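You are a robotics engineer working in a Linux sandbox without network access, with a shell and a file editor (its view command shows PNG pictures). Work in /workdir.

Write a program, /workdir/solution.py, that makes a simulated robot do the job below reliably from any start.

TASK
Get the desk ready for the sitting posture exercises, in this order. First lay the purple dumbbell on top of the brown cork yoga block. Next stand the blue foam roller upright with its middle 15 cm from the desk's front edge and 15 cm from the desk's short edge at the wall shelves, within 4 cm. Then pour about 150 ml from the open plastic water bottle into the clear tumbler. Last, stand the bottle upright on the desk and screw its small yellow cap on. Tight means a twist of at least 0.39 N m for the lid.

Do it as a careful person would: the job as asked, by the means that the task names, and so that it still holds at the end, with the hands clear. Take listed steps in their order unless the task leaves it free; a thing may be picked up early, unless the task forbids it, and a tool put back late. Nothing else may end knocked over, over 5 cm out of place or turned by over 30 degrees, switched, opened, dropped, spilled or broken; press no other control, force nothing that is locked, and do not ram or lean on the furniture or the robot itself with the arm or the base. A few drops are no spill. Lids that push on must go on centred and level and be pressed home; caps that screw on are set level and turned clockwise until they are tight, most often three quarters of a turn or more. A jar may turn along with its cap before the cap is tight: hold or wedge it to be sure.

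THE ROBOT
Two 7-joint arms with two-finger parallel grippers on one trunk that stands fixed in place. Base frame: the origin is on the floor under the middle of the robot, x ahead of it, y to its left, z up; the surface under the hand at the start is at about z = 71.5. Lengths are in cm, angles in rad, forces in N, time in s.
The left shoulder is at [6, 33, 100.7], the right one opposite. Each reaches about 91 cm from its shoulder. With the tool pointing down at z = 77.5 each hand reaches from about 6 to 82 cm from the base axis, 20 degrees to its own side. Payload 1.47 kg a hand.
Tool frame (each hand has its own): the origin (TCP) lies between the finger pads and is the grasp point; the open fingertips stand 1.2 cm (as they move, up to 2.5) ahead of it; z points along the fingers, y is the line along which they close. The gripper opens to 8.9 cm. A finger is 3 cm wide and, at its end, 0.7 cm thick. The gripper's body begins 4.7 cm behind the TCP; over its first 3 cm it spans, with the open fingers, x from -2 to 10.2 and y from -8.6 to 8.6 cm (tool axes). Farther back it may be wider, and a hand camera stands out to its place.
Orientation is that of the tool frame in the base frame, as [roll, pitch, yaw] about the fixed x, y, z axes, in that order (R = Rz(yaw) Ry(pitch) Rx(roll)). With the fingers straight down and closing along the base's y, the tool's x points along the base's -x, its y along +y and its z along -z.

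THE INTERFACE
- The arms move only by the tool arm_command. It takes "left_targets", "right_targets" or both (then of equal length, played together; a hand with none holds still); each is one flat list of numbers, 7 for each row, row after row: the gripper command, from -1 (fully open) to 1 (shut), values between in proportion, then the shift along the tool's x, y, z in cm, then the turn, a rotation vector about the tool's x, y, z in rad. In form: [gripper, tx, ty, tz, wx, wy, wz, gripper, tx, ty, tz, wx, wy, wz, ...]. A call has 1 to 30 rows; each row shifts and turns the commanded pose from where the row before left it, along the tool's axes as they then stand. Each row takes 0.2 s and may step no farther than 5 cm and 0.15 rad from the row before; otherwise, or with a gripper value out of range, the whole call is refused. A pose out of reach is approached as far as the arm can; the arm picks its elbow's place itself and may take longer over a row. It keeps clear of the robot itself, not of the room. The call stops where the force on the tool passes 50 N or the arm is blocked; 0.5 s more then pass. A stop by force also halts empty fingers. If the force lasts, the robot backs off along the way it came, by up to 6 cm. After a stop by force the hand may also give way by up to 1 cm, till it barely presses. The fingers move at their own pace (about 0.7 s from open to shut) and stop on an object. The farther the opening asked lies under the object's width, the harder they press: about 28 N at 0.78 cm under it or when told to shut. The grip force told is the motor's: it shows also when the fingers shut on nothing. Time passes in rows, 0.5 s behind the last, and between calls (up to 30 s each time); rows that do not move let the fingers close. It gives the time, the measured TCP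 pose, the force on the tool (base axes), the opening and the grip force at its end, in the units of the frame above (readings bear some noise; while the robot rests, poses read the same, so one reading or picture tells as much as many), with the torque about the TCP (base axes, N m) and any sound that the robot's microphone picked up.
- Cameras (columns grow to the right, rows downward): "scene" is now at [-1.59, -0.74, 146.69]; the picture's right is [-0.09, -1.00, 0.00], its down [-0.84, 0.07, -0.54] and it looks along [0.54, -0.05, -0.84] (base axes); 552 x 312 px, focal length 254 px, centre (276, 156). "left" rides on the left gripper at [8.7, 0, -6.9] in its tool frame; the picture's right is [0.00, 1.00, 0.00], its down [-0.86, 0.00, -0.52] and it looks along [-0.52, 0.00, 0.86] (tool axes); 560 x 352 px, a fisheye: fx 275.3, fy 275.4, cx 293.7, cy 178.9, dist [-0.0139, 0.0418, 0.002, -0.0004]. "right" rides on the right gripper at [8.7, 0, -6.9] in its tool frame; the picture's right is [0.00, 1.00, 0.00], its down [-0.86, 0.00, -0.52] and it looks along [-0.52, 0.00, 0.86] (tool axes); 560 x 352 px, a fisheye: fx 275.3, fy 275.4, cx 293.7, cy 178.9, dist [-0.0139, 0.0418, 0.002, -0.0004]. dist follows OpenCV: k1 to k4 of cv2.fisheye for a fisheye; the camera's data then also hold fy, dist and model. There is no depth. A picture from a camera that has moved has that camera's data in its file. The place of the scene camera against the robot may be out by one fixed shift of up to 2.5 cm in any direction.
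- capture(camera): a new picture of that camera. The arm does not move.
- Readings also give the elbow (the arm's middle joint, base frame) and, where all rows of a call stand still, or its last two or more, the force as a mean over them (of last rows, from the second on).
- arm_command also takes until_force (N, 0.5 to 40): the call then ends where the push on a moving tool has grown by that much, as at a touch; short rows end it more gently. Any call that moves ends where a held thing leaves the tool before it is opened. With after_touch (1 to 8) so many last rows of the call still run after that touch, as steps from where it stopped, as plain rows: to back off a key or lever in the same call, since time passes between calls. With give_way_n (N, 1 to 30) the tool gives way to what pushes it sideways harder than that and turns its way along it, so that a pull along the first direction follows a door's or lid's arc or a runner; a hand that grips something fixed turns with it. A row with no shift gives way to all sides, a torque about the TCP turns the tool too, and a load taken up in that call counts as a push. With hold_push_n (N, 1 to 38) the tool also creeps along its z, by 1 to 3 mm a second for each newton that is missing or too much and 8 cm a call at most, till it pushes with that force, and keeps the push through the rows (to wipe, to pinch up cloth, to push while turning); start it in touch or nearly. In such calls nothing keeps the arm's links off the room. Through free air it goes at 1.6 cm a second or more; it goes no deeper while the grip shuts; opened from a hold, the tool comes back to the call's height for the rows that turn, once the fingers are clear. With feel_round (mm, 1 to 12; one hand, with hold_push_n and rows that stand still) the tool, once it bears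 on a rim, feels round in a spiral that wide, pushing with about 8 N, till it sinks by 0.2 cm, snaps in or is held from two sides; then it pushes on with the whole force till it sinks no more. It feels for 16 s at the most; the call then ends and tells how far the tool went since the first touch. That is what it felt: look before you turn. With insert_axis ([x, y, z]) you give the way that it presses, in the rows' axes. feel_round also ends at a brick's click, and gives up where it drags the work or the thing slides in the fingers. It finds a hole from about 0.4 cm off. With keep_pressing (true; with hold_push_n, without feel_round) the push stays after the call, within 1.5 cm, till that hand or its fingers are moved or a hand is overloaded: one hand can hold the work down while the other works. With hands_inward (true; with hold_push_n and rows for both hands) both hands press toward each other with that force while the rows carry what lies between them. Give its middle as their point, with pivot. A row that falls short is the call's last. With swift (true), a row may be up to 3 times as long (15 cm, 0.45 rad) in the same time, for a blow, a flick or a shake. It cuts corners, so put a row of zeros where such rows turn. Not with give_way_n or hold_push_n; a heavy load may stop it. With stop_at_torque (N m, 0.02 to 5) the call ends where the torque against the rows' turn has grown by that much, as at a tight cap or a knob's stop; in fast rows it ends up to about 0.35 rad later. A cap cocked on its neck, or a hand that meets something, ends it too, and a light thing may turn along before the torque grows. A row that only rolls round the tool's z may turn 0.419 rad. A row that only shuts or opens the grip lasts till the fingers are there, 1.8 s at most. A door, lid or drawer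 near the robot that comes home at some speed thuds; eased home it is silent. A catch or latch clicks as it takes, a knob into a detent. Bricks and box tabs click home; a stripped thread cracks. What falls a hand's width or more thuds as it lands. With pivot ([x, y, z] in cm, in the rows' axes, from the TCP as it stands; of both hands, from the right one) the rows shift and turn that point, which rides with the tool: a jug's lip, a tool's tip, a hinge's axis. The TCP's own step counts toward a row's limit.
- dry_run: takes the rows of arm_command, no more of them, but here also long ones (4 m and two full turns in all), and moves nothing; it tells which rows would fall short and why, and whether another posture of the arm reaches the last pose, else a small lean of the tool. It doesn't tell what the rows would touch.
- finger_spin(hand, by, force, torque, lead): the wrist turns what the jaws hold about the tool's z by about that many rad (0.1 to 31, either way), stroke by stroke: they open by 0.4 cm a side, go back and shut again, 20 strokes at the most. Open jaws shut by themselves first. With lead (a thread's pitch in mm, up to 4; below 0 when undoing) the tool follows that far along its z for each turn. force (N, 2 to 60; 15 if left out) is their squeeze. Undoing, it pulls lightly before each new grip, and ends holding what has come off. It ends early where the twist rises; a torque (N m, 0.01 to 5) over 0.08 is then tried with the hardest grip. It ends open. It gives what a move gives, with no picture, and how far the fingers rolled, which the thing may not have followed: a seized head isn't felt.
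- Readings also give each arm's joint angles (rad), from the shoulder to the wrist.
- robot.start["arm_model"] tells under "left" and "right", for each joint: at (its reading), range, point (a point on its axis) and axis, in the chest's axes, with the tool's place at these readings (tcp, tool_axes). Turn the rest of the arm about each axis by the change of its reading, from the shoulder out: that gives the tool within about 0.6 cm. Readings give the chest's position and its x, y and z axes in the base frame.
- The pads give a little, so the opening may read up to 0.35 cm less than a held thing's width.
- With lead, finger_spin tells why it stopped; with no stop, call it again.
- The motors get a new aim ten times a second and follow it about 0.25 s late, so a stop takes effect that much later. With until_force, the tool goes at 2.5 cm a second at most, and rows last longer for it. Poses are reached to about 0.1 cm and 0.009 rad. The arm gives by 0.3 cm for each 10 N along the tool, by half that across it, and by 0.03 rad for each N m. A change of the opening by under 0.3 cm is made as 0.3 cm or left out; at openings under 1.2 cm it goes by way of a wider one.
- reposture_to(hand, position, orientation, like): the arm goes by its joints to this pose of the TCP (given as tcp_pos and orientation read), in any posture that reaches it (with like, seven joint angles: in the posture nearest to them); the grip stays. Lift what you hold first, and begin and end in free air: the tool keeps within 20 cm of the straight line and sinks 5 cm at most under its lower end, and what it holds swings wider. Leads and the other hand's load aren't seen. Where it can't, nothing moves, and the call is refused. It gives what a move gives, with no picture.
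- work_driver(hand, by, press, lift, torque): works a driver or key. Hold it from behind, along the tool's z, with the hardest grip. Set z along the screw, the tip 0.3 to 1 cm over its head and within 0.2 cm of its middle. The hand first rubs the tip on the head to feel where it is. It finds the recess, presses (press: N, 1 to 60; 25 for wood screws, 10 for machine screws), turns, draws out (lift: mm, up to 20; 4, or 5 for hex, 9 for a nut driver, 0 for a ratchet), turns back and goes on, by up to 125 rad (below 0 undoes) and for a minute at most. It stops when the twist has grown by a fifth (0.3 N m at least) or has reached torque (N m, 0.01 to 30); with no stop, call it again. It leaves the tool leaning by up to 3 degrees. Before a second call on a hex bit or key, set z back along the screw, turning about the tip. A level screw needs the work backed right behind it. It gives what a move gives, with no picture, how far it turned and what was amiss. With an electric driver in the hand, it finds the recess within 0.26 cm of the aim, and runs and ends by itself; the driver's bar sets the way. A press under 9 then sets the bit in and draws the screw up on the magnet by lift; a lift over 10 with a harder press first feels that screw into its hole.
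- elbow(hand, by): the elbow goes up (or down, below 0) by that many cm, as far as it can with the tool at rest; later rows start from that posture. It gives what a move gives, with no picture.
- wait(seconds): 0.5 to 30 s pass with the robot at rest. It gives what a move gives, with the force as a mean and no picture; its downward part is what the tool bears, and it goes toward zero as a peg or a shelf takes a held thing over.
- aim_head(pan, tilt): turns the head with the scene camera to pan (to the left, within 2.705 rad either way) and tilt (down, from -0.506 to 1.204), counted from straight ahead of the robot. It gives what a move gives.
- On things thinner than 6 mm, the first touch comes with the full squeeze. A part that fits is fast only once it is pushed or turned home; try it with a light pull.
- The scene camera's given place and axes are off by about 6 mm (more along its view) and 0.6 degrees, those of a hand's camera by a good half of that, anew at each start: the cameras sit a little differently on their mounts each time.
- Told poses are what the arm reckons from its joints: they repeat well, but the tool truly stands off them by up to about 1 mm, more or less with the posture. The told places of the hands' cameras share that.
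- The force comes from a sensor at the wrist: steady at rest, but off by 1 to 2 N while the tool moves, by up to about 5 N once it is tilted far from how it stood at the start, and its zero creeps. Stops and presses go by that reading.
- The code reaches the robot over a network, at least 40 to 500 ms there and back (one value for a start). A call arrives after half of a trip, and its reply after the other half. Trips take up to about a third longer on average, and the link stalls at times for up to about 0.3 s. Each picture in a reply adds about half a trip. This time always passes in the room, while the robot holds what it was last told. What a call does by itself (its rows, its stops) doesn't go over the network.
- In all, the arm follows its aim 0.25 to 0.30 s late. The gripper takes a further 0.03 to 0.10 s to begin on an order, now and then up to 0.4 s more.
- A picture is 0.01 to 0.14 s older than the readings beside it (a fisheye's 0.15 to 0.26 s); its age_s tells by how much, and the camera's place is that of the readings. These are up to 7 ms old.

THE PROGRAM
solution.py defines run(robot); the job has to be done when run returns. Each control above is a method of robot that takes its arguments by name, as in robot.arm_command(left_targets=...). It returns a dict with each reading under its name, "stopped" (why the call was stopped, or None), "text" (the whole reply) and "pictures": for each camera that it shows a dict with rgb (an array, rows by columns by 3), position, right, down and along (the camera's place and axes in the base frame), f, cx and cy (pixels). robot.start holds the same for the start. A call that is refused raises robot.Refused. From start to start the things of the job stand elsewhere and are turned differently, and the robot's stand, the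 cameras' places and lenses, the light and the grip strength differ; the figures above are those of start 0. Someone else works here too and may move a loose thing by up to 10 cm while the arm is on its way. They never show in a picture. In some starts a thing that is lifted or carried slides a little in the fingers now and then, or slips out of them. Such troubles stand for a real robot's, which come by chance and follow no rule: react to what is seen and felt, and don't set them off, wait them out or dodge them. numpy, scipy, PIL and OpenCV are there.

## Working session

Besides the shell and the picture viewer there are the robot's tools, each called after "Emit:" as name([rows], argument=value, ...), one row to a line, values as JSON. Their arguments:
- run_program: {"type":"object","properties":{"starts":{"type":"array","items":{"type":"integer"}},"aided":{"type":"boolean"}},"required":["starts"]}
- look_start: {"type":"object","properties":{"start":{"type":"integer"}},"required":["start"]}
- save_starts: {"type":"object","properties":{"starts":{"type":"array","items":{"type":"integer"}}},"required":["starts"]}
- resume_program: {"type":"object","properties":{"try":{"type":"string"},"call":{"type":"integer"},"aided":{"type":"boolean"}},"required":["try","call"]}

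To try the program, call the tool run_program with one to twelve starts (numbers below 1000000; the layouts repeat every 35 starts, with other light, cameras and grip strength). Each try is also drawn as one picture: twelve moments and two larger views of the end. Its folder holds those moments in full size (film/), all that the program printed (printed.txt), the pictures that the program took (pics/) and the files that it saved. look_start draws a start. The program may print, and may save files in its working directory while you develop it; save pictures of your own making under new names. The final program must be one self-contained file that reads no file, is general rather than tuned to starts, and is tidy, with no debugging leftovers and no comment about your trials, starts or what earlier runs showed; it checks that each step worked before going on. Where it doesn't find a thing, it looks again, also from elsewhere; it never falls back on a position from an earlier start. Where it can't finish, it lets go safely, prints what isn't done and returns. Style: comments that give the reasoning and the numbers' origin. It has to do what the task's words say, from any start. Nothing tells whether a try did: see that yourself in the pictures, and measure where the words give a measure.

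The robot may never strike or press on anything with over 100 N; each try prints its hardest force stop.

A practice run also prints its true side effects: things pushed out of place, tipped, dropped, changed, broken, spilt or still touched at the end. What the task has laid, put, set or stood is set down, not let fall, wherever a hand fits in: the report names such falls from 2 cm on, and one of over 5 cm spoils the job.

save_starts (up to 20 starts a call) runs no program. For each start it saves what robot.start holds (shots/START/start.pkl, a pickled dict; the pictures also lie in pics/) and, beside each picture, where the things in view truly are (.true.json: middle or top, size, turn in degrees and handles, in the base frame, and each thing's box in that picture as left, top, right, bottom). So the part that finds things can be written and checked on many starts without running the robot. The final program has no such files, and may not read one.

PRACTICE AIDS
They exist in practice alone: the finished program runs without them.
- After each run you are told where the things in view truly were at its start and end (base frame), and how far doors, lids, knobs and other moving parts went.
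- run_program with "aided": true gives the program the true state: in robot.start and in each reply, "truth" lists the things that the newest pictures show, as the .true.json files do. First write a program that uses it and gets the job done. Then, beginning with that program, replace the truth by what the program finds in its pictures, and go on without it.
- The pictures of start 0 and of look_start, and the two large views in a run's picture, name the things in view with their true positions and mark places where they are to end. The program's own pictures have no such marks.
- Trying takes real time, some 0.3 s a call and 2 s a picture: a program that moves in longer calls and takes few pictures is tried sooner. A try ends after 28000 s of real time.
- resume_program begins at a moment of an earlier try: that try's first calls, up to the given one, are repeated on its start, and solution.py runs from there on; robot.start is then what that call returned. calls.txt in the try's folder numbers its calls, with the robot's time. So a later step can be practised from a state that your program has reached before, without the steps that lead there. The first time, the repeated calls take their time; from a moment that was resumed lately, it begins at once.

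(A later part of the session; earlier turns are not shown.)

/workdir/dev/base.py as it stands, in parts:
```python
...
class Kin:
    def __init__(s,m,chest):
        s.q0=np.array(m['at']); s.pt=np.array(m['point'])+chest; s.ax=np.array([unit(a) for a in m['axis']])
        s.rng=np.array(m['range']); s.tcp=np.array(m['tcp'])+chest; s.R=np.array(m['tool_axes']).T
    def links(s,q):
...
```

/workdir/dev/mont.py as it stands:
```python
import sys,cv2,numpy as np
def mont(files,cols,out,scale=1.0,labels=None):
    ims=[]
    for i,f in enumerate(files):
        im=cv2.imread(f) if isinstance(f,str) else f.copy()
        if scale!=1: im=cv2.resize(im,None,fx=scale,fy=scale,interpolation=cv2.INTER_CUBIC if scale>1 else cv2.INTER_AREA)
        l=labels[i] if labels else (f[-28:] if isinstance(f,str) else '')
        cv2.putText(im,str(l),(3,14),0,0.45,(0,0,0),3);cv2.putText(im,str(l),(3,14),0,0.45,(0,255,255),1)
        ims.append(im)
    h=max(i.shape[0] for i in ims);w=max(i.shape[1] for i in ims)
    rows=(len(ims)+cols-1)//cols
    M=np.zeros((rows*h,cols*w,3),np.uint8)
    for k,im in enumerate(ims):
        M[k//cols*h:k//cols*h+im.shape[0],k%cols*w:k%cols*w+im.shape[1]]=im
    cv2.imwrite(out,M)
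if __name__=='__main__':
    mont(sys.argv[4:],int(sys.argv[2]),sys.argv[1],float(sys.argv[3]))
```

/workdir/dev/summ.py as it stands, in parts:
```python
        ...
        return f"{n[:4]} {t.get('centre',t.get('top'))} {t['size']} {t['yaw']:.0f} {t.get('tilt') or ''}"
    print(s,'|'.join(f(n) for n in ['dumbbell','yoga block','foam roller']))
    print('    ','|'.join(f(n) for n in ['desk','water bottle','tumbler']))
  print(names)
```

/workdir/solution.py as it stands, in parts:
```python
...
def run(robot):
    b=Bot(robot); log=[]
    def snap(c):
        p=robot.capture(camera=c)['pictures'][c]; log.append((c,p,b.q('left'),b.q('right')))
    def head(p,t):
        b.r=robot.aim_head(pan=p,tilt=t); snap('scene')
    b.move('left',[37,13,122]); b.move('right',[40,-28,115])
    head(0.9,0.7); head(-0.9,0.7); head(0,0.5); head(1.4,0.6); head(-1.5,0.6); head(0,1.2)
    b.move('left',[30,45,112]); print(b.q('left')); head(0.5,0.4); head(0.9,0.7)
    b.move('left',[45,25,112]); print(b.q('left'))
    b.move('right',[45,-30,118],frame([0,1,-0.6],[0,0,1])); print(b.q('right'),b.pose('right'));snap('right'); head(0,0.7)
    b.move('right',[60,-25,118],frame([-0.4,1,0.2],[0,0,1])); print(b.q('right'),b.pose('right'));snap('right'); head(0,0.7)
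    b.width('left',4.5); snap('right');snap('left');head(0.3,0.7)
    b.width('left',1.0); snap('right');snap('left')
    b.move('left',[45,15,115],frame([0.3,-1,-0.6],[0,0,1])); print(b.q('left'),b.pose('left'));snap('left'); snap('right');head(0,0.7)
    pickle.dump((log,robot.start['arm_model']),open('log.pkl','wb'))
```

View /workdir/tmp/a.png

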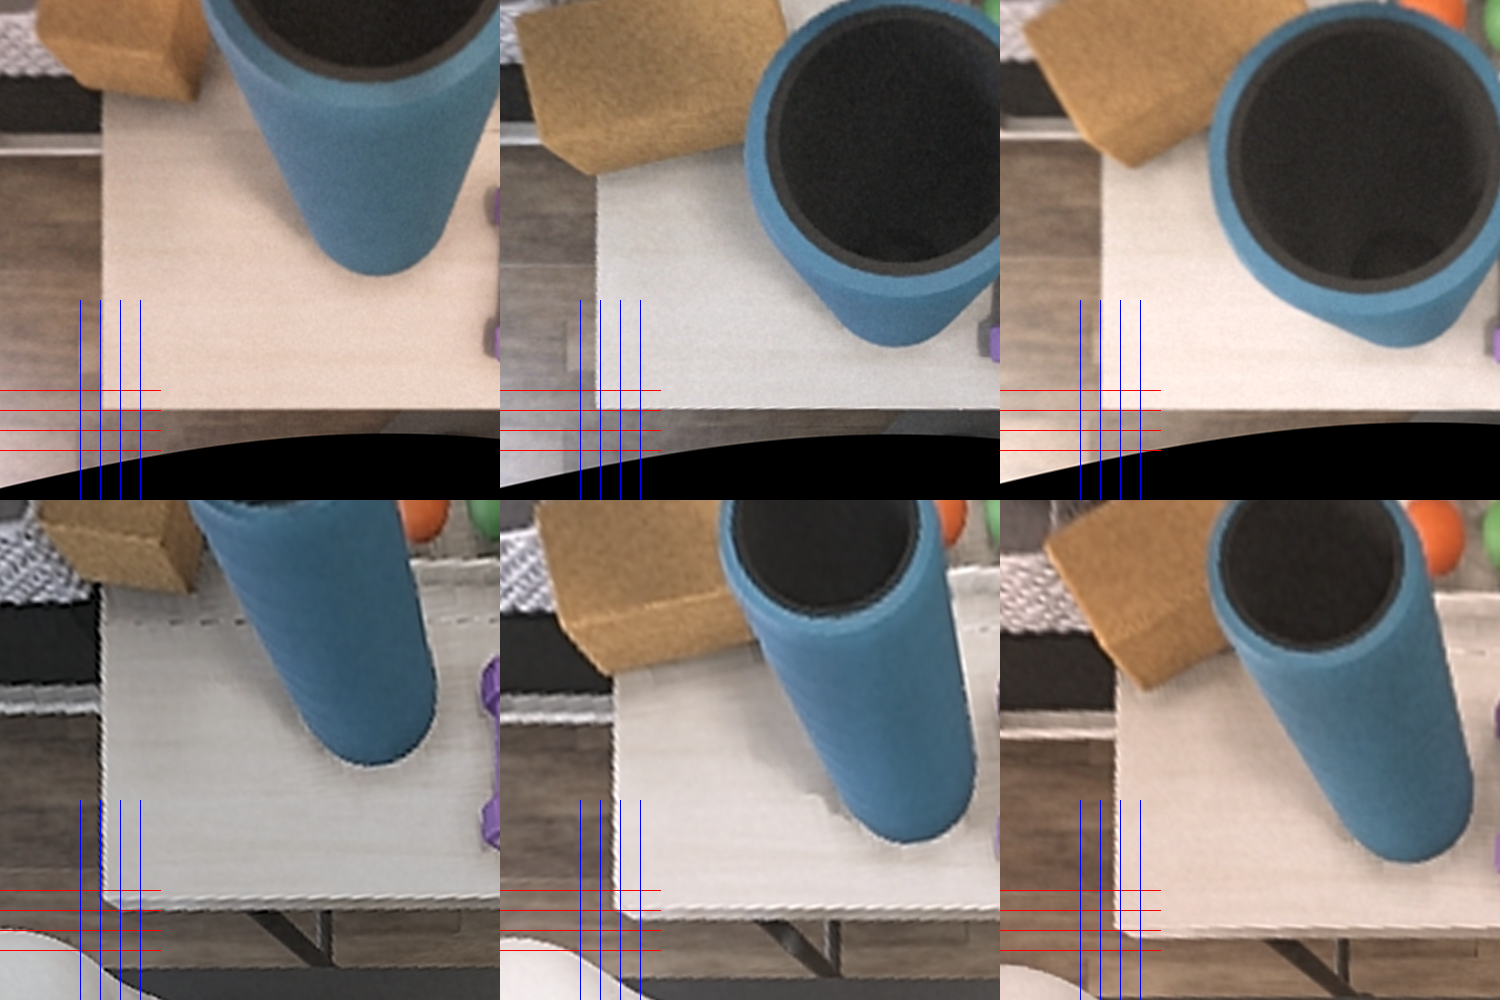

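```bash
cd /workdir; mkdir -p src; cat > src/10_geometry.py <<'E'
# ----------------------------------------------------------------------------
# Geometry helpers. All of them work on single values and on stacks.
# ----------------------------------------------------------------------------

UP = np.array([0.0, 0.0, 1.0])


class Trouble(Exception):
    """A step cannot go on; the message says why."""


def norm(v):
    return np.linalg.norm(v, axis=-1)


def unit(v):
    v = np.asarray(v, float)
    return v / np.maximum(norm(v), 1e-12)[..., None]


def point(xy, z):
    xy = np.asarray(xy, float)[..., :2]
    shape = np.broadcast_shapes(xy.shape[:-1], np.shape(z))
    return np.concatenate([np.broadcast_to(xy, shape + (2,)),
                           np.broadcast_to(z, shape)[..., None]], -1)


def heading(angle):
    """Level unit vector at that angle from the base's x."""
    return np.stack([np.cos(angle), np.sin(angle), np.zeros_like(angle, float)], -1)


def wrap(angle, period=2 * np.pi):
    return (angle + period / 2) % period - period / 2


def turn(vector):
    """Rotation matrix of a rotation vector."""
    vector = np.asarray(vector, float)
    flat = Rotation.from_rotvec(vector.reshape(-1, 3).copy())
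    return flat.as_matrix().reshape(vector.shape + (3,))


def turn_about(axis, angle):
    return turn(np.asarray(axis, float) * np.asarray(angle, float)[..., None])


def turn_between(a, b):
    """Rotation vector, in base axes, that takes orientation a to b."""
    m = b @ np.swapaxes(a, -1, -2)
    skew = np.stack([m[..., 2, 1] - m[..., 1, 2], m[..., 0, 2] - m[..., 2, 0],
                     m[..., 1, 0] - m[..., 0, 1]], -1)
    angle = np.arctan2(norm(skew), np.trace(m, axis1=-2, axis2=-1) - 1)
    return unit(skew + 1e-12 * UP) * angle[..., None]


def apply(matrix, vector):
    return (matrix @ np.asarray(vector, float)[..., None])[..., 0]


def tool_frame(z, x):
    """Orientation with the fingers along z and the camera's side toward x."""
    z, x = np.broadcast_arrays(unit(z), np.asarray(x, float))
    x = unit(x - z * np.sum(x * z, -1, keepdims=True))
    return np.stack([x, np.cross(z, x), z], -1)


def fingers_down(angle):
    return tool_frame(-UP, heading(angle))


def chain_of_balls(a, b, radius_a, radius_b, count):
    return np.linspace([*a, radius_a], [*b, radius_b], count)


def ring(centre, radius, count=48):
    return centre + radius * heading(np.arange(count) * 2 * np.pi / count)
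E
cat > src/20_arm.py <<'E'
# ----------------------------------------------------------------------------
# The arms' kinematics and shape. The controller does not know the room, so
# every motion is played through on this model first.
# ----------------------------------------------------------------------------

# Balls (x, y, z, radius) that cover the right arm, link by link, from the
# shoulder with all joints at zero (stretched upward); the left arm is its
# mirror image. Fitted to the arms' outlines in the cameras' pictures.
LINK_BALLS = [
    chain_of_balls((0, 0, -22), (0, 0, 0), 5.2, 5.5, 4),
    np.array([(0, 9, 0, 5.2), (0, 9, 10, 5.2), (0, 1, 12, 5.2), (0, 0, 21, 4.8)]),
    np.array([(0, 1, 27, 5.5), (5.2, 0, 29.3, 5.5)]),
    np.vstack([chain_of_balls((5.2, -8, 29.3), (-1.5, -8, 38), 4.5, 4.5, 3),
               chain_of_balls((-2.5, -1, 37), (-2.5, 0, 49), 5.0, 4.5, 4)]),
    chain_of_balls((-2.5, -1, 52), (-2.5, -7, 63.5), 4.4, 4.0, 4),
    np.array([(-2.5, 0.5, 63.5, 4.7), (-6.3, 0, 64.5, 4.7), (-10.1, 0, 64, 4.6),
              (-10.1, 0, 68, 4.4), (-10.1, 0, 72, 4.0)]),
]
LINK_SLACK = 1.2     # error of these balls and of the foreseen elbow, cm
HAND_SLACK = 0.4     # the hand's place is known much better


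def tip_reach(opening):
    """Fingertips ahead of the TCP: 1.2 cm open, 2.5 cm shut, on an arc between."""
    return 2.5 - 1.3 * (opening / FULL_OPENING) ** 2.6


def hand_balls(opening):
    """Balls in tool axes: the gripper's body with its camera, and its fingers."""
    body = [(8.7, 0, -7, 2.3), (5.5, 0, -10, 1.8), (-4, 0, -10.5, 2.4), (0, 0, -6.7, 2.2)]
    fingers = []
    for side in (-1, 1):
        half, tip = side * opening / 2, tip_reach(opening)
        body += [(0, side * 1.5, -13.5, 3.9), (0, side * 2.2, -10, 3.5), (0, side * 2.5, -6.7, 2.2),
                 (0, half + side * 2.6, tip - 7.6, 1.8)]
        fingers += [(0, half + side * 1.2, tip - 4.6, 1.6), (0, half + side * 0.3, tip - 2.3, 1.4),
                    (0.9, half + side * 0.3, tip - 0.6, 0.7), (-0.9, half + side * 0.3, tip - 0.6, 0.7)]
    return np.array(body), np.array(fingers)


class Arm:
    def __init__(self, name, start):
        self.name = name
        self.side = 1 if name == "left" else -1
        model = start["arm_model"][name]
        chest, axes = np.array(start["chest position"]), np.array(start["chest axes"])
        self.low, self.high = np.array(model["range"]).T
        self.points = np.array(model["point"]) @ axes + chest
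        self.axes = unit(np.array(model["axis"]) @ axes)
        # Turn the told model back to where all joints read zero.
        r, t = self.links(-np.array([model["at"]]))
        self.points, self.axes = apply(r[0], self.points) + t[0], apply(r[0], self.axes)
        self.tcp = r[0, 6] @ (np.array(model["tcp"]) @ axes + chest) + t[0, 6]
        tool = np.array(model["tool_axes"]) @ axes
        self.tool = r[0, 6] @ tool_frame(tool[2], tool[0])
        self.shoulder = self.points[0]
        balls = np.vstack(LINK_BALLS)
        self.ball_link = np.repeat(np.arange(6), [len(b) for b in LINK_BALLS])
        self.ball_centre = self.shoulder + balls[:, :3] * [1, -self.side, 1]
        self.ball_radius = balls[:, 3] + LINK_SLACK

    def links(self, q):
        """Rotation and shift of each link for the postures q (n by 7)."""
        r, t = np.empty((len(q), 7, 3, 3)), np.empty((len(q), 7, 3))
        so_far, shift = np.eye(3), np.zeros(3)
        for i in range(7):
            k = np.cross(np.eye(3), self.axes[i])
            angle = q[:, i, None, None]
            own = np.eye(3) + np.sin(angle) * k + (1 - np.cos(angle)) * (k @ k)
            shift = shift + apply(so_far, self.points[i] - own @ self.points[i])
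            so_far = so_far @ own
            r[:, i], t[:, i] = so_far, shift
        return r, t

    def pose(self, q):
        r, t = self.links(q)
        return r[:, 6] @ self.tcp + t[:, 6], r[:, 6] @ self.tool

    def follow(self, q, place, frame, rounds=2):
        """Least joint motion toward the poses, which is how the controller
        picks the elbow. Also gives the miss, with 1 rad counted as 30 cm."""
        for done in range(rounds + 1):
            r, t = self.links(q)
            tcp = r[:, 6] @ self.tcp + t[:, 6]
            miss = np.hstack([place - tcp, 30 * turn_between(r[:, 6] @ self.tool, frame)])
            if done == rounds:
                return q, norm(miss)
            axes, pivots = apply(r, self.axes), apply(r, self.points) + t
            jt = np.concatenate([np.cross(axes, tcp[:, None] - pivots), 30 * axes], -1)
            step = apply(jt, np.linalg.solve(np.swapaxes(jt, 1, 2) @ jt + 0.3 * np.eye(6),
                                             miss[..., None])[..., 0])
            step /= np.maximum(1, np.abs(step).max(1, keepdims=True) / 0.5)
            q = np.clip(q + step, self.low + 0.08, self.high - 0.08)

    def postures(self, place, frame, rng):
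        """One elbow-up posture for each pose, with a random swivel of the elbow."""
        n = len(place)
        wrist = place - 24.7 * frame[:, :, 2] - self.shoulder
        swivel = rng.uniform(-1.1, 1.1, n)
        q = np.zeros((n, 7))
        q[:, 0] = -self.side * np.arctan2(wrist[:, 1], wrist[:, 0]) - swivel
        q[:, 1] = -np.clip(norm(wrist) / 45 - 0.2, 0.3, 1.3) * self.axes[1, 1]
        q[:, 1] = np.where(rng.random(n) < 0.5, q[:, 1], -q[:, 1])
        q[:, 2] = swivel
        q[:, 3] = np.clip(3.3 - norm(wrist) / 28, 0.6, 2.7)
        q[:, 4] = rng.uniform(-1.5, 1.5, n)
        q[:, 5] = rng.uniform(-0.5, 1.8, n)
        q[:, 6] = rng.uniform(-2.5, 2.5, n)
        q, miss = self.follow(q, place, frame, 16)
        return q, miss < 0.1

    def balls(self, q, opening, load=None):
        """Centres (n by m by 3), radii and kinds of the balls round arm, hand and load."""
        r, t = self.links(q)
        body, fingers = hand_balls(opening)
        hand = np.vstack([body, fingers])
        kinds = ([BASE if link < 2 else LINK for link in self.ball_link]
                 + [BODY] * len(body) + [FINGER] * len(fingers))
        radii = np.concatenate([self.ball_radius, hand[:, 3] + HAND_SLACK])
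        in_tool = np.broadcast_to(hand[:, :3], (len(q), len(hand), 3))
        if load is not None:
            load = np.broadcast_to(load, (len(q),) + load.shape[-2:])
            in_tool = np.concatenate([in_tool, load[..., :3]], 1)
            radii = np.concatenate([radii, load[0, :, 3] + HAND_SLACK])
            kinds += [LOAD] * load.shape[1]
        tcp, frame = r[:, 6] @ self.tcp + t[:, 6], r[:, 6] @ self.tool
        centres = np.concatenate([apply(r[:, self.ball_link], self.ball_centre) + t[:, self.ball_link],
                                  tcp[:, None] + in_tool @ np.swapaxes(frame, 1, 2)], 1)
        return centres.astype(np.float32), radii.astype(np.float32), np.array(kinds)


BASE, LINK, BODY, FINGER, LOAD = range(5)


class Post:
    """An upright cylinder that stands on the floor."""

    def __init__(self, xy, radius, top):
        self.x, self.y, self.radius, self.top = float(xy[0]), float(xy[1]), radius, top

    def distance(self, p):
        out = np.hypot(p[..., 0] - self.x, p[..., 1] - self.y) - self.radius
        return outside_distance(out, p[..., 2] - self.top)


class Box:
    def __init__(self, centre, size, yaw=0.0):
        self.centre, self.half = np.float32(centre), np.float32(size) / 2
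        self.frame = np.float32(turn(UP * yaw))

    @classmethod
    def spanning(cls, low, high):
        return cls((np.array(low) + high) / 2, np.array(high) - low)

    def distance(self, p):
        out = np.abs((p - self.centre) @ self.frame) - self.half
        return outside_distance(outside_distance(out[..., 0], out[..., 1]), out[..., 2])


class Balls:
    def __init__(self, centres, radii):
        self.centres, self.radii = centres, radii

    def distance(self, p):
        square = (p * p).sum(-1)[..., None] - 2 * p @ self.centres.T + (self.centres ** 2).sum(-1)
        return (np.sqrt(np.maximum(square, 0)) - self.radii).min(-1)


def outside_distance(a, b):
    return np.hypot(np.maximum(a, 0), np.maximum(b, 0)) + np.minimum(np.maximum(a, b), 0)


def clearance(arm, q, opening, obstacles, load=None, touch=()):
    """Least gap for each posture. Fingers and load may meet what touch names."""
    centres, radii, kinds = arm.balls(q, opening, load)
    least = np.full(len(q), 99.0)
    for name, obstacle in obstacles.items():
        use = (kinds != BASE) & ((kinds < FINGER) | (name not in touch))
        least = np.minimum(least, (obstacle.distance(centres[:, use]) - radii[use]).min(1))
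    # The hand against its own arm's base and upper arm.
    near, far = kinds == BASE, (kinds >= BODY) | (np.arange(len(kinds)) >= np.sum(arm.ball_link < 4))
    own = norm(centres[:, near, None] - centres[:, None, far]) - radii[near, None] - radii[far]
    return np.minimum(least, own.min((1, 2)) + 1.0)
E
cat > dev/build.py <<'E'
import glob,sys
def build(skip=()):
    return '\n\n'.join(open(f).read() for f in sorted(glob.glob('/workdir/src/*.py')) if not any(k in f for k in skip))
if __name__=='__main__':
    open(sys.argv[1] if len(sys.argv)>1 else '/workdir/dev/job.py','w').write(build())
E
cat > src/00_head.py <<'E'
import cv2
import numpy as np
from scipy import ndimage, optimize
from scipy.spatial.transform import Rotation

DESK_Z = 71.5
FULL_OPENING = 8.9
E
python3 dev/build.py; cat > dev/t3.py <<'E'
import sys,pickle,time; sys.path.insert(0,'/workdir/dev')
from job import *; from summ import load
np.set_printoptions(precision=2,suppress=True,linewidth=150)
d=load(0); rng=np.random.default_rng(0)
for h in ('left','right'):
    a=Arm(h,d); print(a.pose(np.array([d[h+'_joint angles']]))[0],d[h+'_tcp_pos'])
    for p,F in (([40,a.side*5,75],fingers_down(0.)),([40,a.side*5,75],fingers_down(3.14)),([40,-a.side*10,82],tool_frame([0.6,-a.side*.8,0],UP))):
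        t=time.time();n=400
        q,ok=a.postures(np.tile(np.array(p,float),(n,1)),np.tile(F,(n,1,1)),rng); print(ok.mean(),time.time()-t)
        r,tt=a.links(q); el=r[:,3]@a.points[3]+tt[:,3]
        print(np.hstack([q,el])[ok][:8])
E
python3 dev/t3.py
```

```text
[[ 37.03  12.71 115.58]] [37.04, 12.69, 115.58]
0.925 0.02333688735961914
[[  0.55   0.32   0.13   2.36  -0.09   0.46   0.75  17.78  24.91 126.83]
 [  0.77   0.32  -0.08   2.36   0.05   0.46   0.65  16.5   23.35 126.85]
 [  2.81  -0.6   -2.16   2.3   -0.85   0.67   1.29  25.31  35.04 123.27]
 [  1.06   0.34  -0.35   2.35   0.26   0.48   0.5   14.64  21.16 126.62]
 [  0.35   0.34   0.32   2.35  -0.23   0.48   0.86  19.03  26.48 126.67]
 [ -0.34   0.6    0.99   2.3   -0.86   0.68   1.3   25.38  35.14 123.2 ]
 [  0.51   0.33   0.17   2.36  -0.12   0.47   0.77  18.02  25.22 126.81]
 [  1.47   0.45  -0.74   2.33   0.59   0.55   0.26  11.15  17.24 125.44]]
0.675 0.021930932998657227
[[  0.25   0.35   0.41   2.35  -0.3    0.48  -2.24  19.65  27.27 126.54]
 [  2.73  -0.68  -2.07   2.29  -0.96   0.74  -1.79  26.55  36.89 121.89]
 [ -0.44   0.72   1.1    2.28  -1.     0.77  -1.77  27.02  37.62 121.27]
 [  0.94   0.33  -0.24   2.36   0.17   0.47  -2.58  15.46  22.12 126.76]
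 [  2.92  -0.51  -2.27   2.31  -0.72   0.6   -1.94  23.82  32.89 124.55]
 [ -0.38   0.65   1.04   2.29  -0.92   0.71  -1.81  26.04  36.14 122.49]
 [ -0.49   0.79   1.16   2.27  -1.07   0.84  -1.72  28.01  39.18 119.77]
 [  1.37   0.41  -0.65   2.34   0.5    0.53  -2.82  12.15  18.33 125.88]]
0.18 0.021635055541992188
[[ -1.2   -1.74   2.14   2.31   0.56  -1.43   1.29  -0.15   4.87  93.09]
 [  2.32   1.41  -1.05   2.45  -2.6    1.14  -2.08 -10.6    8.37 102.91]
 [  0.01   1.49   0.84   2.29  -0.52  -1.5   -0.99  35.46  28.78  99.6 ]
 [  2.85  -1.89  -2.08   2.36  -0.62  -1.26  -1.46  33.16  36.43  88.99]
 [ -1.35  -1.54   2.26   2.28   0.48  -1.54   1.05   3.57   3.41  98.3 ]
 [  0.19   0.67   0.58   2.51   2.89   1.43   2.82  26.68  26.09 120.98]
 [ -1.32  -1.58   2.23   2.29   0.5   -1.52   1.1    2.64   3.61  97.17]
 [ -1.07  -1.94   2.05   2.35   0.61  -1.31   1.52  -2.66   7.62  87.73]]
[[ 40.19 -28.46 109.53]] [40.18, -28.42, 109.5]
0.93 0.020655155181884766
[[  0.8    0.32  -0.1    2.36   0.07   0.46   0.64  16.32 -23.21 126.83]
 [  0.8    0.32  -0.11   2.36   0.08   0.46   0.63  16.28 -23.16 126.83]
 [  1.63   0.53  -0.9    2.31   0.76   0.62   0.15   9.03 -15.07 124.25]
 [  0.07   0.39   0.59   2.34  -0.44   0.51   1.01  21.   -29.08 126.1 ]
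 [  0.27   0.79   0.64   1.75   2.53  -0.82  -1.94  28.   -23.69 118.44]
 [  0.24   0.36   0.43   2.35  -0.31   0.49   0.92  19.76 -27.47 126.5 ]
 [  0.93   0.33  -0.22   2.36   0.16   0.47   0.57  15.52 -22.26 126.76]
 [  1.17   0.36  -0.45   2.35   0.34   0.49   0.45  13.84 -20.31 126.44]]
0.675 0.020302295684814453
[[  2.86  -0.56  -2.21   2.3   -0.79   0.64  -1.89  24.62 -34.08 123.89]
 [  0.46   0.33   0.22   2.36  -0.16   0.47  -2.34  18.35 -25.68 126.77]
 [  0.93   0.33  -0.22   2.36   0.16   0.47  -2.57  15.53 -22.27 126.76]
 [  0.9    0.33  -0.19   2.36   0.14   0.47  -2.55  15.72 -22.49 126.78]
 [ -0.31   0.58   0.96   2.3   -0.82   0.66  -1.87  24.96 -34.58 123.58]
 [  1.48   0.45  -0.74   2.33   0.59   0.55  -2.88  11.08 -17.23 125.41]
 [  0.76   0.32  -0.06   2.36   0.05   0.46  -2.48  16.56 -23.49 126.84]
 [ -0.17   0.49   0.82   2.32  -0.67   0.58  -1.97  23.24 -32.12 124.94]]
0.1825 0.020734071731567383
[[ -0.05   1.56   0.89   2.3   -0.54  -1.46  -1.08  35.5  -30.49  97.75]
 [  1.91   0.87  -0.83   2.5   -2.83   1.39  -2.56   1.31  -8.43 116.8 ]
 [ -0.85  -1.36   2.1    2.45  -2.62   1.16  -2.12  -9.88  -8.1  104.27]
 [ -0.34   1.96   1.08   2.37  -0.63  -1.21  -1.54  32.19 -37.32  87.24]
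 [  0.05   1.45   0.81   2.29  -0.49  -1.53  -0.93  35.28 -27.7  100.75]
 [ -0.13   0.86   0.82   2.49   2.76   1.34   2.59  30.88 -32.44 117.02]
 [  2.02   0.98  -0.9    2.49  -2.77   1.35  -2.46  -1.73  -7.72 114.34]
 [  1.83   0.81  -0.77   2.5   -2.87   1.42  -2.64   3.47  -9.14 118.28]]
```

```bash
cd /workdir; python3 - <<'E'
s=open('src/20_arm.py').read()
a=s.index('    def postures'); b=s.index('    def balls')
s=s[:a]+'''    def postures(self, place, frame, rng):
        """One posture for each pose, from a random swivel of elbow and wrist."""
        n = len(place)
        wrist = place - 24.7 * frame[:, :, 2] - self.shoulder
        swivel = rng.uniform(-1.3, 1.3, n)
        q = np.zeros((n, 7))
        q[:, 0] = -self.side * np.arctan2(wrist[:, 1], wrist[:, 0]) - swivel
        q[:, 1] = np.clip(norm(wrist) / 45 - 0.4, 0.3, 1.3) * rng.choice([-1, 1], n)
        q[:, 2] = swivel
        q[:, 3] = np.clip(3.3 - norm(wrist) / 28, 0.6, 2.7)
        q[:, 4] = rng.uniform(-2.8, 2.8, n)
        q[:, 5] = rng.uniform(0.0, 1.8, n)
        q[:, 6] = rng.uniform(-2.5, 2.5, n)
        q, miss = self.follow(q, place, frame, 20)
        return q, miss < 0.1

    def spare(self, q):
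        """How far each posture is from the nearest joint limit."""
        return np.minimum(q - self.low, self.high - q).min(1)

'''+s[b:]
open('src/20_arm.py','w').write(s)
E
cat > src/30_plan.py <<'E'
# ----------------------------------------------------------------------------
# Rehearsing motions on the model.
# ----------------------------------------------------------------------------

ROOMY = 2.5          # more clearance than this earns nothing more, cm


class Rehearsal:
    """Plays straight tool moves for many alternatives at once. Each keeps its
    least clearance; one that is out of reach or runs into something drops out."""

    def __init__(self, arm, q, obstacles, alive=None):
        self.arm, self.obstacles = arm, obstacles
        self.first, self.q = q.copy(), q.copy()
        self.alive = np.ones(len(q), bool) if alive is None else alive.copy()
        self.gap = np.full(len(q), ROOMY)
        self.spare = np.full(len(q), 0.4)
        self.travel = np.zeros(len(q))

    def move(self, place, frame, opening, load=None, touch=(), bear=-1.0):
        n = len(self.q)
        place, frame = np.broadcast_to(place, (n, 3)), np.broadcast_to(frame, (n, 3, 3))
        live = np.flatnonzero(self.alive)
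        if not len(live):
            return self
        from_place, from_frame = np.zeros((n, 3)), np.tile(np.eye(3), (n, 1, 1))
        from_place[live], from_frame[live] = self.arm.pose(self.q[live])
        shift, spin = place - from_place, turn_between(from_frame, frame)
        steps = int(max(norm(shift[live]).max() / 3.5, norm(spin[live]).max() / 0.17)) + 1
        for share in np.arange(1, steps + 1) / steps:
            q, miss = self.arm.follow(self.q[live], from_place[live] + share * shift[live],
                                      turn(share * spin[live]) @ from_frame[live])
            own_load = load if load is None or load.ndim == 2 else load[live]
            gap = clearance(self.arm, q, opening, self.obstacles, own_load, touch)
            stride = np.abs(q - self.q[live]).max(1)
            self.q[live] = q
            self.travel[live] += stride
            self.gap[live] = np.minimum(self.gap[live], gap)
            self.spare[live] = np.minimum(self.spare[live], self.arm.spare(q))
            # A long stride of a joint for a short step of the tool means a singular posture.
            self.alive[live] = (miss < 0.08) & (gap > bear) & (stride < 0.5) & (self.spare[live] > 0.1)
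            live = np.flatnonzero(self.alive)
            if not len(live):
                break
        return self

    def best(self, cost=0.0):
        """Index of the best alternative, or None. Touching counts most, then a
        joint near its limit, then the caller's own cost."""
        if not self.alive.any():
            return None
        self.total = (cost + 2.0 * (ROOMY - self.gap) + 20 * np.maximum(0.3 - self.gap, 0)
                      + 12 * (0.4 - self.spare) + 0.25 * self.travel)
        return int(np.argmin(np.where(self.alive, self.total, np.inf)))


def joint_route(arm, start, goal, opening, obstacles, rng):
    """Postures from start to goal between which the joints may go straight."""
    ends = clearance(arm, np.array([start, goal]), opening, obstacles)

    def least_gap(a, b):
        shares = np.linspace(0, 1, int(np.abs(b - a).max() / 0.1) + 3)[:, None, None]
        q = a + shares * (b - a)
        gap = clearance(arm, q.reshape(-1, 7), opening, obstacles).reshape(len(shares), -1)
        # Close to its ends the route cannot have more room than they have.
        wanted = np.minimum(ROOMY, np.minimum(ends[0] - 0.3 + 6 * np.abs(q - start).max(-1),
                                              ends[1] - 0.3 + 6 * np.abs(q - goal).max(-1)))
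        return (gap - wanted).min(0)

    if least_gap(start[None], goal[None])[0] >= 0:
        return [goal]
    for spread in (0.25, 0.4, 0.6, 0.8, 1.0, 1.2):
        via = start + rng.uniform(0.1, 0.9, (120, 1)) * (goal - start) + rng.normal(0, spread, (120, 7))
        via = np.clip(via, arm.low + 0.15, arm.high - 0.15)
        via = via[clearance(arm, via, opening, obstacles) > ROOMY]
        if len(via):
            via = via[least_gap(np.tile(start, (len(via), 1)), via) >= 0]
        if len(via):
            via = via[least_gap(via, np.tile(goal, (len(via), 1))) >= 0]
        if len(via):
            return [via[np.argmin(norm(via - start) + norm(via - goal))], goal]
    return None
E
cat > src/40_rig.py <<'E'
# ----------------------------------------------------------------------------
# The robot's controls, in base-frame terms.
# ----------------------------------------------------------------------------


class Rig:
    def __init__(self, robot):
        self.robot, self.now = robot, robot.start
        self.arms = {hand: Arm(hand, robot.start) for hand in ("left", "right")}
        self.asked = {hand: self.width(hand) for hand in self.arms}

    def pose(self, hand):
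        return (np.array(self.now[hand + "_tcp_pos"]),
                Rotation.from_euler("xyz", self.now[hand + "_orientation"]).as_matrix())

    def joints(self, hand):
        return np.array(self.now[hand + "_joint angles"])

    def width(self, hand):
        return self.now[hand + "_gripper_width"]

    def force(self, hand):
        return np.array(self.now.get(hand + "_mean force", self.now[hand + "_force"]))

    def send(self, hand, rows, **options):
        """Plays rows of (shift, turn); gives why they stopped early, or None."""
        grip = float(np.clip(1 - 2 * self.asked[hand] / FULL_OPENING, -1, 1))
        for i in range(0, len(rows), 30):
            flat = [float(x) for row in rows[i:i + 30] for x in (grip, *row)]
            self.now = self.robot.arm_command(**{hand + "_targets": flat}, **options)
            if self.now["stopped"]:
                return self.now["stopped"]
        return None

    def glide(self, hand, poses, step=3.5, spin=0.12, ease=True, **options):
        """Straight moves through the poses, in one call as far as it can."""
        place, frame = self.pose(hand)
        rows = []
        for to_place, to_frame in poses:
            shift, swing = to_place - place, turn_between(frame, to_frame)
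            n = max(1, int(np.ceil(max(norm(shift) / step, norm(swing) / spin))))
            # Half-length rows at both ends keep the jerk on a held thing small.
            shares = np.ones(n) if not ease or n < 2 else np.r_[0.5, np.ones(n - 1), 0.5]
            for share in shares / n:
                rows.append((*(frame.T @ shift * share), *(frame.T @ swing * share)))
                frame = turn(swing * share) @ frame
            place, frame = to_place, to_frame
        return self.send(hand, rows, **options)

    def move(self, hand, place, frame=None, **options):
        frame = self.pose(hand)[1] if frame is None else frame
        return self.glide(hand, [(np.asarray(place, float), frame)], **options)

    def shift(self, hand, by, **options):
        return self.move(hand, self.pose(hand)[0] + by, **options)

    def grip(self, hand, opening):
        self.asked[hand] = opening
        self.send(hand, [np.zeros(6)])
        return self.width(hand)

    def rest(self, seconds):
        self.now = self.robot.wait(seconds=seconds)

    def swing(self, hand, route):
        """Joint moves, in pieces so short that they keep to the rehearsed line."""
        arm, q = self.arms[hand], self.joints(hand)
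        for goal in route:
            pieces = int(np.ceil(np.abs(goal - q).max() / 0.9))
            for like in np.linspace(q, goal, pieces + 1)[1:]:
                place, frame = arm.pose(like[None])
                self.now = self.robot.reposture_to(
                    hand=hand, position=place[0].tolist(), like=like.tolist(),
                    orientation=Rotation.from_matrix(frame[0]).as_euler("xyz").tolist())
                if self.now["stopped"]:
                    return self.now["stopped"]
            q = goal
        return None

    def look(self, camera):
        return View(self.robot.capture(camera=camera)["pictures"][camera])
E
cat > src/50_view.py <<'E'
# ----------------------------------------------------------------------------
# Pictures.
# ----------------------------------------------------------------------------


class View:
    def __init__(self, picture):
        self.rgb = np.ascontiguousarray(picture["rgb"])
        self.position = np.array(picture["position"], float)
        self.axes = np.array([picture["right"], picture["down"], picture["along"]], float)
        self.focal = np.array([picture["f"], picture.get("fy", picture["f"])])
        self.centre = np.array([picture["cx"], picture["cy"]])
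        self.fisheye = picture["dist"] if picture.get("model") == "fisheye" else None

    def bend(self, angle):
        k, square = self.fisheye, angle * angle
        return angle * (1 + square * (k[0] + square * (k[1] + square * (k[2] + square * k[3]))))

    def pixel(self, p):
        local = (np.asarray(p, float) - self.position) @ self.axes.T
        if self.fisheye is None:
            return local[..., :2] / np.maximum(local[..., 2:], 1e-3) * self.focal + self.centre
        angle = np.arctan2(norm(local[..., :2]), local[..., 2])
        return unit(local[..., :2]) * self.bend(angle)[..., None] * self.focal + self.centre

    def ray(self, pixel):
        flat = (np.asarray(pixel, float) - self.centre) / self.focal
        if self.fisheye is None:
            return unit(point(flat, 1.0)) @ self.axes
        table = np.linspace(0, 1.6, 800)
        angle = np.interp(norm(flat), self.bend(table), table)
        return point(unit(flat) * np.sin(angle)[..., None], np.cos(angle)) @ self.axes

    def on_level(self, pixel, z):
        ray = self.ray(pixel)
        return self.position + ray * ((z - self.position[2]) / np.minimum(ray[..., 2:], -1e-3))
E
python3 dev/build.py
cat > dev/dbg.py <<'E'
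import numpy as np, pickle, time
np.set_printoptions(precision=2,suppress=True,linewidth=170)
def truth(r,name):
    for t in r.get('truth',[]):
        if t['name']==name: return t
E
cat > solution.py <<'E'
import sys,pickle; sys.path.insert(0,'/workdir/dev')
from job import *; from dbg import *
def run(robot):
    g=Rig(robot); rng=np.random.default_rng(0)
    B=np.array(truth(robot.start,'water bottle')['centre']); T=np.array(truth(robot.start,'tumbler')['centre']); Ro=truth(robot.start,'foam roller')['centre']
    obs={'desk':Box.spanning((29,-105,60),(110,45,DESK_Z)),'roller':Post(Ro,7,101.5),'bottle':Post(B,3.2,92.8),'tumbler':Post(T,4,80.7),'rear':Box.spanning((57,-105,60),(110,20,78.5)),'db':Box((42,3,74),(17,6,5.2))}
    h='right'; arm=g.arms[h]; n=3000
    az=rng.uniform(-np.pi,np.pi,n); F=tool_frame(heading(az)-UP*0.1,UP); P=np.tile(point(B,DESK_Z+10),(n,1))
    back=P-9*heading(az); high=back+UP*20
    q,ok=arm.postures(high,F,rng)
    r=Rehearsal(arm,q,obs,ok).move(back,F,8.9).move(P,F,8.9,touch=('bottle',)); print(ok.sum(),r.alive.sum())
    r.obstacles={k:v for k,v in obs.items() if k!='bottle'}
    r.move(P+UP*3,F,6.4)
    daz=rng.uniform(-1.2,1.2,n); pd=az+daz+rng.choice([-1,1],n)*np.pi/2+rng.uniform(-0.6,0.6,n)
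    def pour(th,F=F,daz=daz,pd=pd):
        d=heading(pd); Rt=turn_about(np.cross(UP,d),np.full(np.shape(pd),th)); ax=apply(Rt,UP)
        lipz=max(11.5,21.3*np.cos(th)+1.8*np.sin(th)+1.5)
        lip=point(T,DESK_Z+lipz)-d*(1.2+12*max(0,0.8-th))
        return lip-apply(Rt,1.3*d+UP*11.3), Rt@turn_about(UP,daz)@F
    for th in np.radians([0,15,30,45,60,75,90,100]): r.move(*pour(th),6.4); print(r.alive.sum())
    i=r.best(); print(az[i],daz[i],pd[i],r.gap[i],r.spare[i],r.first[i],r.q[i])
    g.shift('left',UP*10); g.move('left',[35,35,120]); g.shift('right',UP*5)
    route=joint_route(arm,g.joints(h),r.first[i],8.9,obs,rng); print(route, g.swing(h,route), g.joints(h),g.now['clock'])
    print(g.move(h,back[i],F[i])); g.look(h); g.look('scene')
    def weigh(tag,s=3):
        g.rest(s); print(tag,g.now['clock'],g.force(h),g.now[h+'_wrist_torque'],g.width(h),g.now[h+'_grasp_force'])
    print(g.move(h,P[i],F[i],step=2)); weigh('open'); g.look(h)
    print(g.grip(h,0)); weigh('shut'); print(g.shift(h,UP*3,step=1)); weigh('lifted'); g.look(h)
    po=lambda th: pour(np.radians(th),F[i],daz[i],pd[i])
    print(g.move(h,*po(0),step=2)); weigh('beside')
    # watcher
    la=g.arms['left']; m=2000
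    cen,rad,_=arm.balls(np.array([r.q[i],g.joints(h)]),6.4)
    ob2=dict(obs); del ob2['bottle']; ob2['other']=Balls(cen.reshape(-1,3),np.tile(rad,2)); ob2['b']=Post(T,5,100)
    a=rng.uniform(-np.pi,np.pi,m); el=np.radians(rng.uniform(25,40,m)); dist=rng.uniform(24,32,m)
    al=-(heading(a)*np.cos(el)[:,None]+UP*np.sin(el)[:,None]); C=T+UP*2-al*dist[:,None]
    Fc=tool_frame(al,UP); Fw=Fc@turn(np.array([0,0.543,0])); Pw=C-apply(Fw,[8.7,0,-6.9])
    q,ok=la.postures(Pw+UP*15,Fw,rng); w=Rehearsal(la,q,ob2,ok).move(Pw,Fw,8.9); j=w.best(3*np.abs(np.cos(a-pd[i]))+dist*0.2); print('watch',w.alive.sum(),a[j],el[j],dist[j],w.gap[j])
    route=joint_route(la,g.joints('left'),w.first[j],8.9,ob2,rng); print(g.swing('left',route)); g.move('left',Pw[j],Fw[j]); g.look('left')
    last=0
    for th in [15,30,45,55,60,64,68,71,74,77,80,83]:
        print(g.move(h,*po(th),step=1.5,spin=0.05)); weigh(th,2); print([k for k in g.now if 'sound' in k])
        if th>=55: g.look('left')
    g.look('scene');g.look('right')
    for th in [60,45,30,15,0]: g.move(h,*po(th),step=1.5,spin=0.08)
    weigh('beside'); g.look('left'); g.move(h,P[i]+UP*3,F[i]); weigh('lifted')
    print(g.shift(h,-UP*4,until_force=3,step=0.3)); print(g.now['text']); g.grip(h,8.9); weigh('open'); g.move(h,back[i]);g.look(h);g.move(h,high[i])
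    print(robot.capture(camera='scene')['truth'])
E
```

```text
(no output)
```

Emit:
run_program(starts=[31], aided=true)

```text
start 31: the program crashed; ended at 45 s after 24 calls; force stops 0; side effects: water bottle tipped; tumbler was pushed out of place; water bottle is still touched; picture: runs/006_start31/film.png
truly, at the start (base frame, cm): dumbbell middle [42.0, 3.0, 74.1], turned 0.0 degrees; yoga block middle [65.5, 35.4, 75.2], turned 40.0 degrees; foam roller middle [43.2, 17.0, 86.5], turned 94.0 degrees; desk top [71.5, -30.0, 71.5], turned -90.0 degrees; water bottle middle [48.9, -6.2, 82.1], turned -88.0 degrees; tumbler middle [44.6, -42.6, 76.1], turned -144.0 degrees; massage ball middle [66.0, 12.0, 75.2], turned -90.0 degrees; massage ball middle [66.0, 4.0, 75.2], turned -90.0 degrees; lid middle [34.0, -5.0, 72.1], turned -90.0 degrees; ball tray middle [66.0, 8.0, 73.0], turned -90.0 degrees
truly, at the end (base frame, cm): dumbbell middle [42.0, 3.0, 74.1], turned 0.0 degrees; yoga block middle [65.5, 35.4, 75.2], turned 40.0 degrees; foam roller middle [43.2, 17.0, 86.5], turned 94.0 degrees; desk top [71.5, -30.0, 71.5], turned -90.0 degrees; water bottle middle [44.4, -53.0, 81.4], turned -125.0 degrees; tumbler middle [42.3, -59.7, 76.1], turned -144.0 degrees; face cloth middle [71.1, -47.1, 71.8], its own corners [[55.6, -31.3, 71.8], [55.3, -61.5, 71.8], [85.7, -62.3, 71.8], [85.9, -32.1, 71.8]], 100% lying open; left pedal middle [72.0, -73.8, 89.6], turned to -0.0 degrees (shut 0.0, open 360.0); start key middle [60.7, -19.5, 75.1], slid to -0.0 (shut 0.0, open 0.2); hourglass middle [73.5, -25.5, 77.7], turned -90.0 degrees; stretch timer middle [62.0, -15.0, 73.3], turned -90.0 degrees; timer dial middle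 [62.5, -11.5, 75.9], turned to 0.0 degrees (shut 0.0, open 270.0)
truly, parts that move: timer dial turns from 0 (shut) to 270 (open) degrees: 0 at the start, 0 to 0 on the way, 0 at the end; start key slides from 0 (shut) to 2 (open) mm: -0 at the start, -0 to -0 on the way, -0 at the end; left pedal turns from 0 (shut) to 360 (open) degrees: -0 at the start, -0 to -0 on the way, -0 at the end
1293 256
44
34
17
16
13
12
11
11
0.6462187302704878 -0.5528073398075216 1.459151846716372 -0.1445937156677246 0.10452123161966731 [ 2.1  -1.16 -1.43  3.05  0.18 -1.33 -1.18] [ 1.91 -0.81 -2.79  2.78 -0.63 -1.55 -2.23]
[array([ 2.1 , -1.16, -1.43,  3.05,  0.18, -1.33, -1.18])] None [ 2.09 -1.16 -1.44  3.05  0.17 -1.32 -1.19] 11.8
None
None
open 19.4 [ 0.09  0.05 -0.17] [0.02, -0.02, 0.01] 8.88 0.1
6.04
shut 24.6 [-0.23  0.14 -0.12] [0.03, -0.06, 0.01] 6.04 27.5
None
lifted 30.2 [-0.1   1.27  2.57] [0.06, -0.06, -0.01] 5.88 27.3
None
beside 39.8 [-0.06 11.82 17.54] [1.81, -0.66, 0.41] 6.53 28.0
watch 99 2.4473614433760353 0.5569641006636521 24.721284205568285 2.5
Traceback (most recent call last):
  File "solution.py", line 39, in run
    route=joint_route(la,g.joints('left'),w.first[j],8.9,ob2,rng); print(g.swing('left',route)); g.move('left',Pw[j],Fw[j]); g.look('left')
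                                                                         ~~~~~~~^^^^^^^^^^^^^^
  File "/workdir/dev/job.py", line 432, in swing
    self.now = self.robot.reposture_to(
               ~~~~~~~~~~~~~~~~~~~~~~~^
Refused: it found no way there; nothing moved
```

View /workdir/runs/006_start31/film.png

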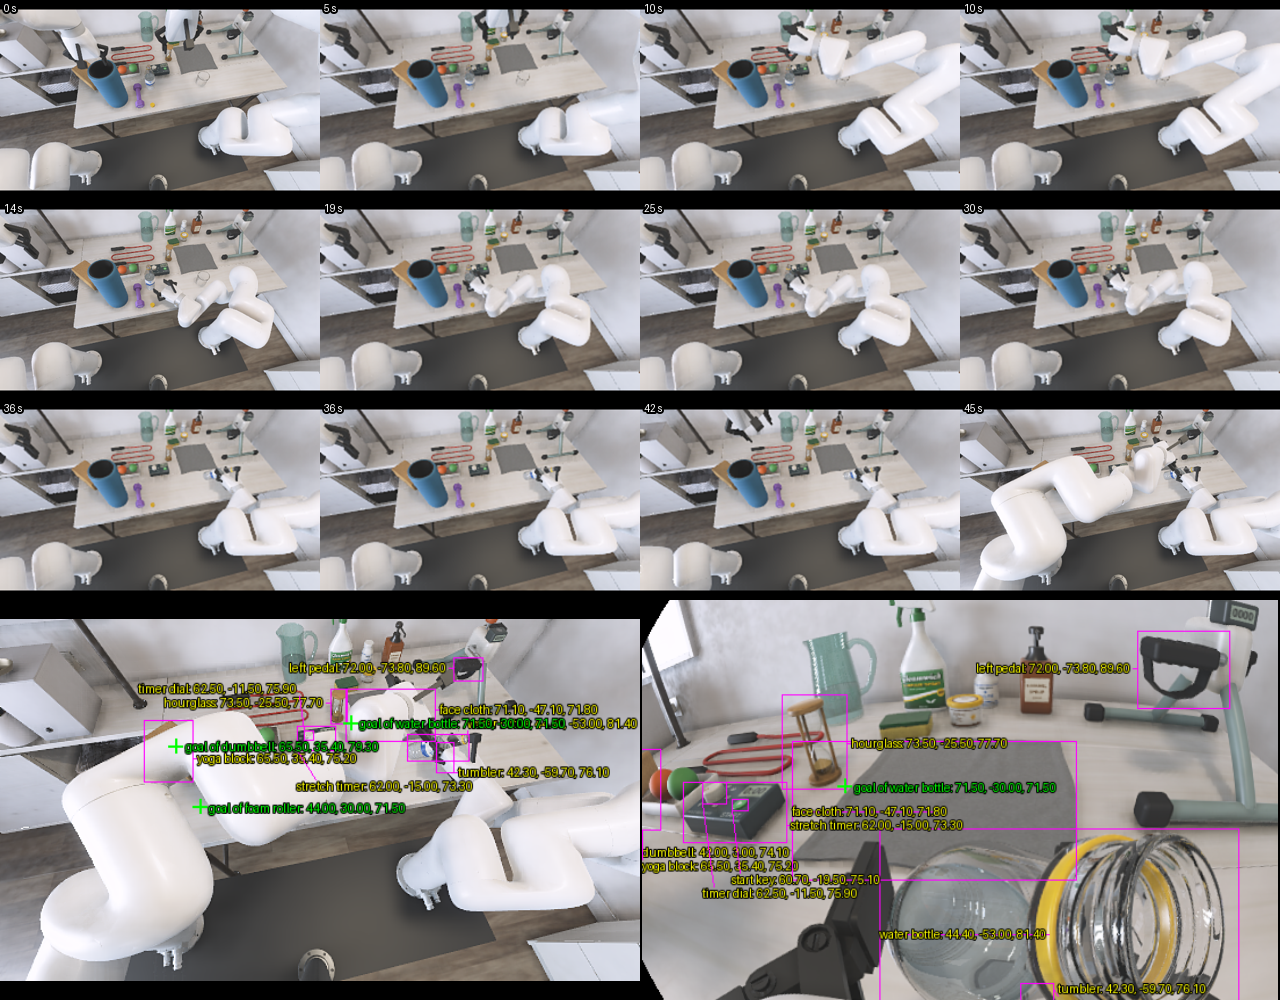

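```bash
cd /workdir/runs/006_start31; cat calls.txt | tr '\n' ';'; ls pics/*.png film; python3 ../../dev/mont.py ../../tmp/a.png 2 1.3 $(ls pics/*.png | grep -v 000_)
```

```text
1 1.9 s arm_command;2 3.9 s arm_command;3 5.1 s arm_command;4 6.8 s reposture_to;5 8.4 s reposture_to;6 10.1 s reposture_to;7 11.8 s reposture_to;8 13.8 s arm_command;9 13.9 s capture;10 14.0 s capture;11 15.8 s arm_command;12 19.4 s wait;13 19.5 s capture;14 21.1 s arm_command;15 24.6 s wait;16 26.7 s arm_command;17 30.2 s wait;18 30.3 s capture;19 36.2 s arm_command;20 39.8 s wait;21 41.5 s reposture_to;22 43.1 s reposture_to;23 44.8 s reposture_to;pics/000_left.png
pics/000_right.png
pics/000_scene.png
pics/011_right.png
pics/012_scene.png
pics/016_right.png
pics/023_right.png

film:
00_0s.png
01_5s.png
02_10s.png
03_10s.png
04_14s.png
05_19s.png
06_25s.png
07_30s.png
08_36s.png
09_36s.png
10_42s.png
11_45s.png
```

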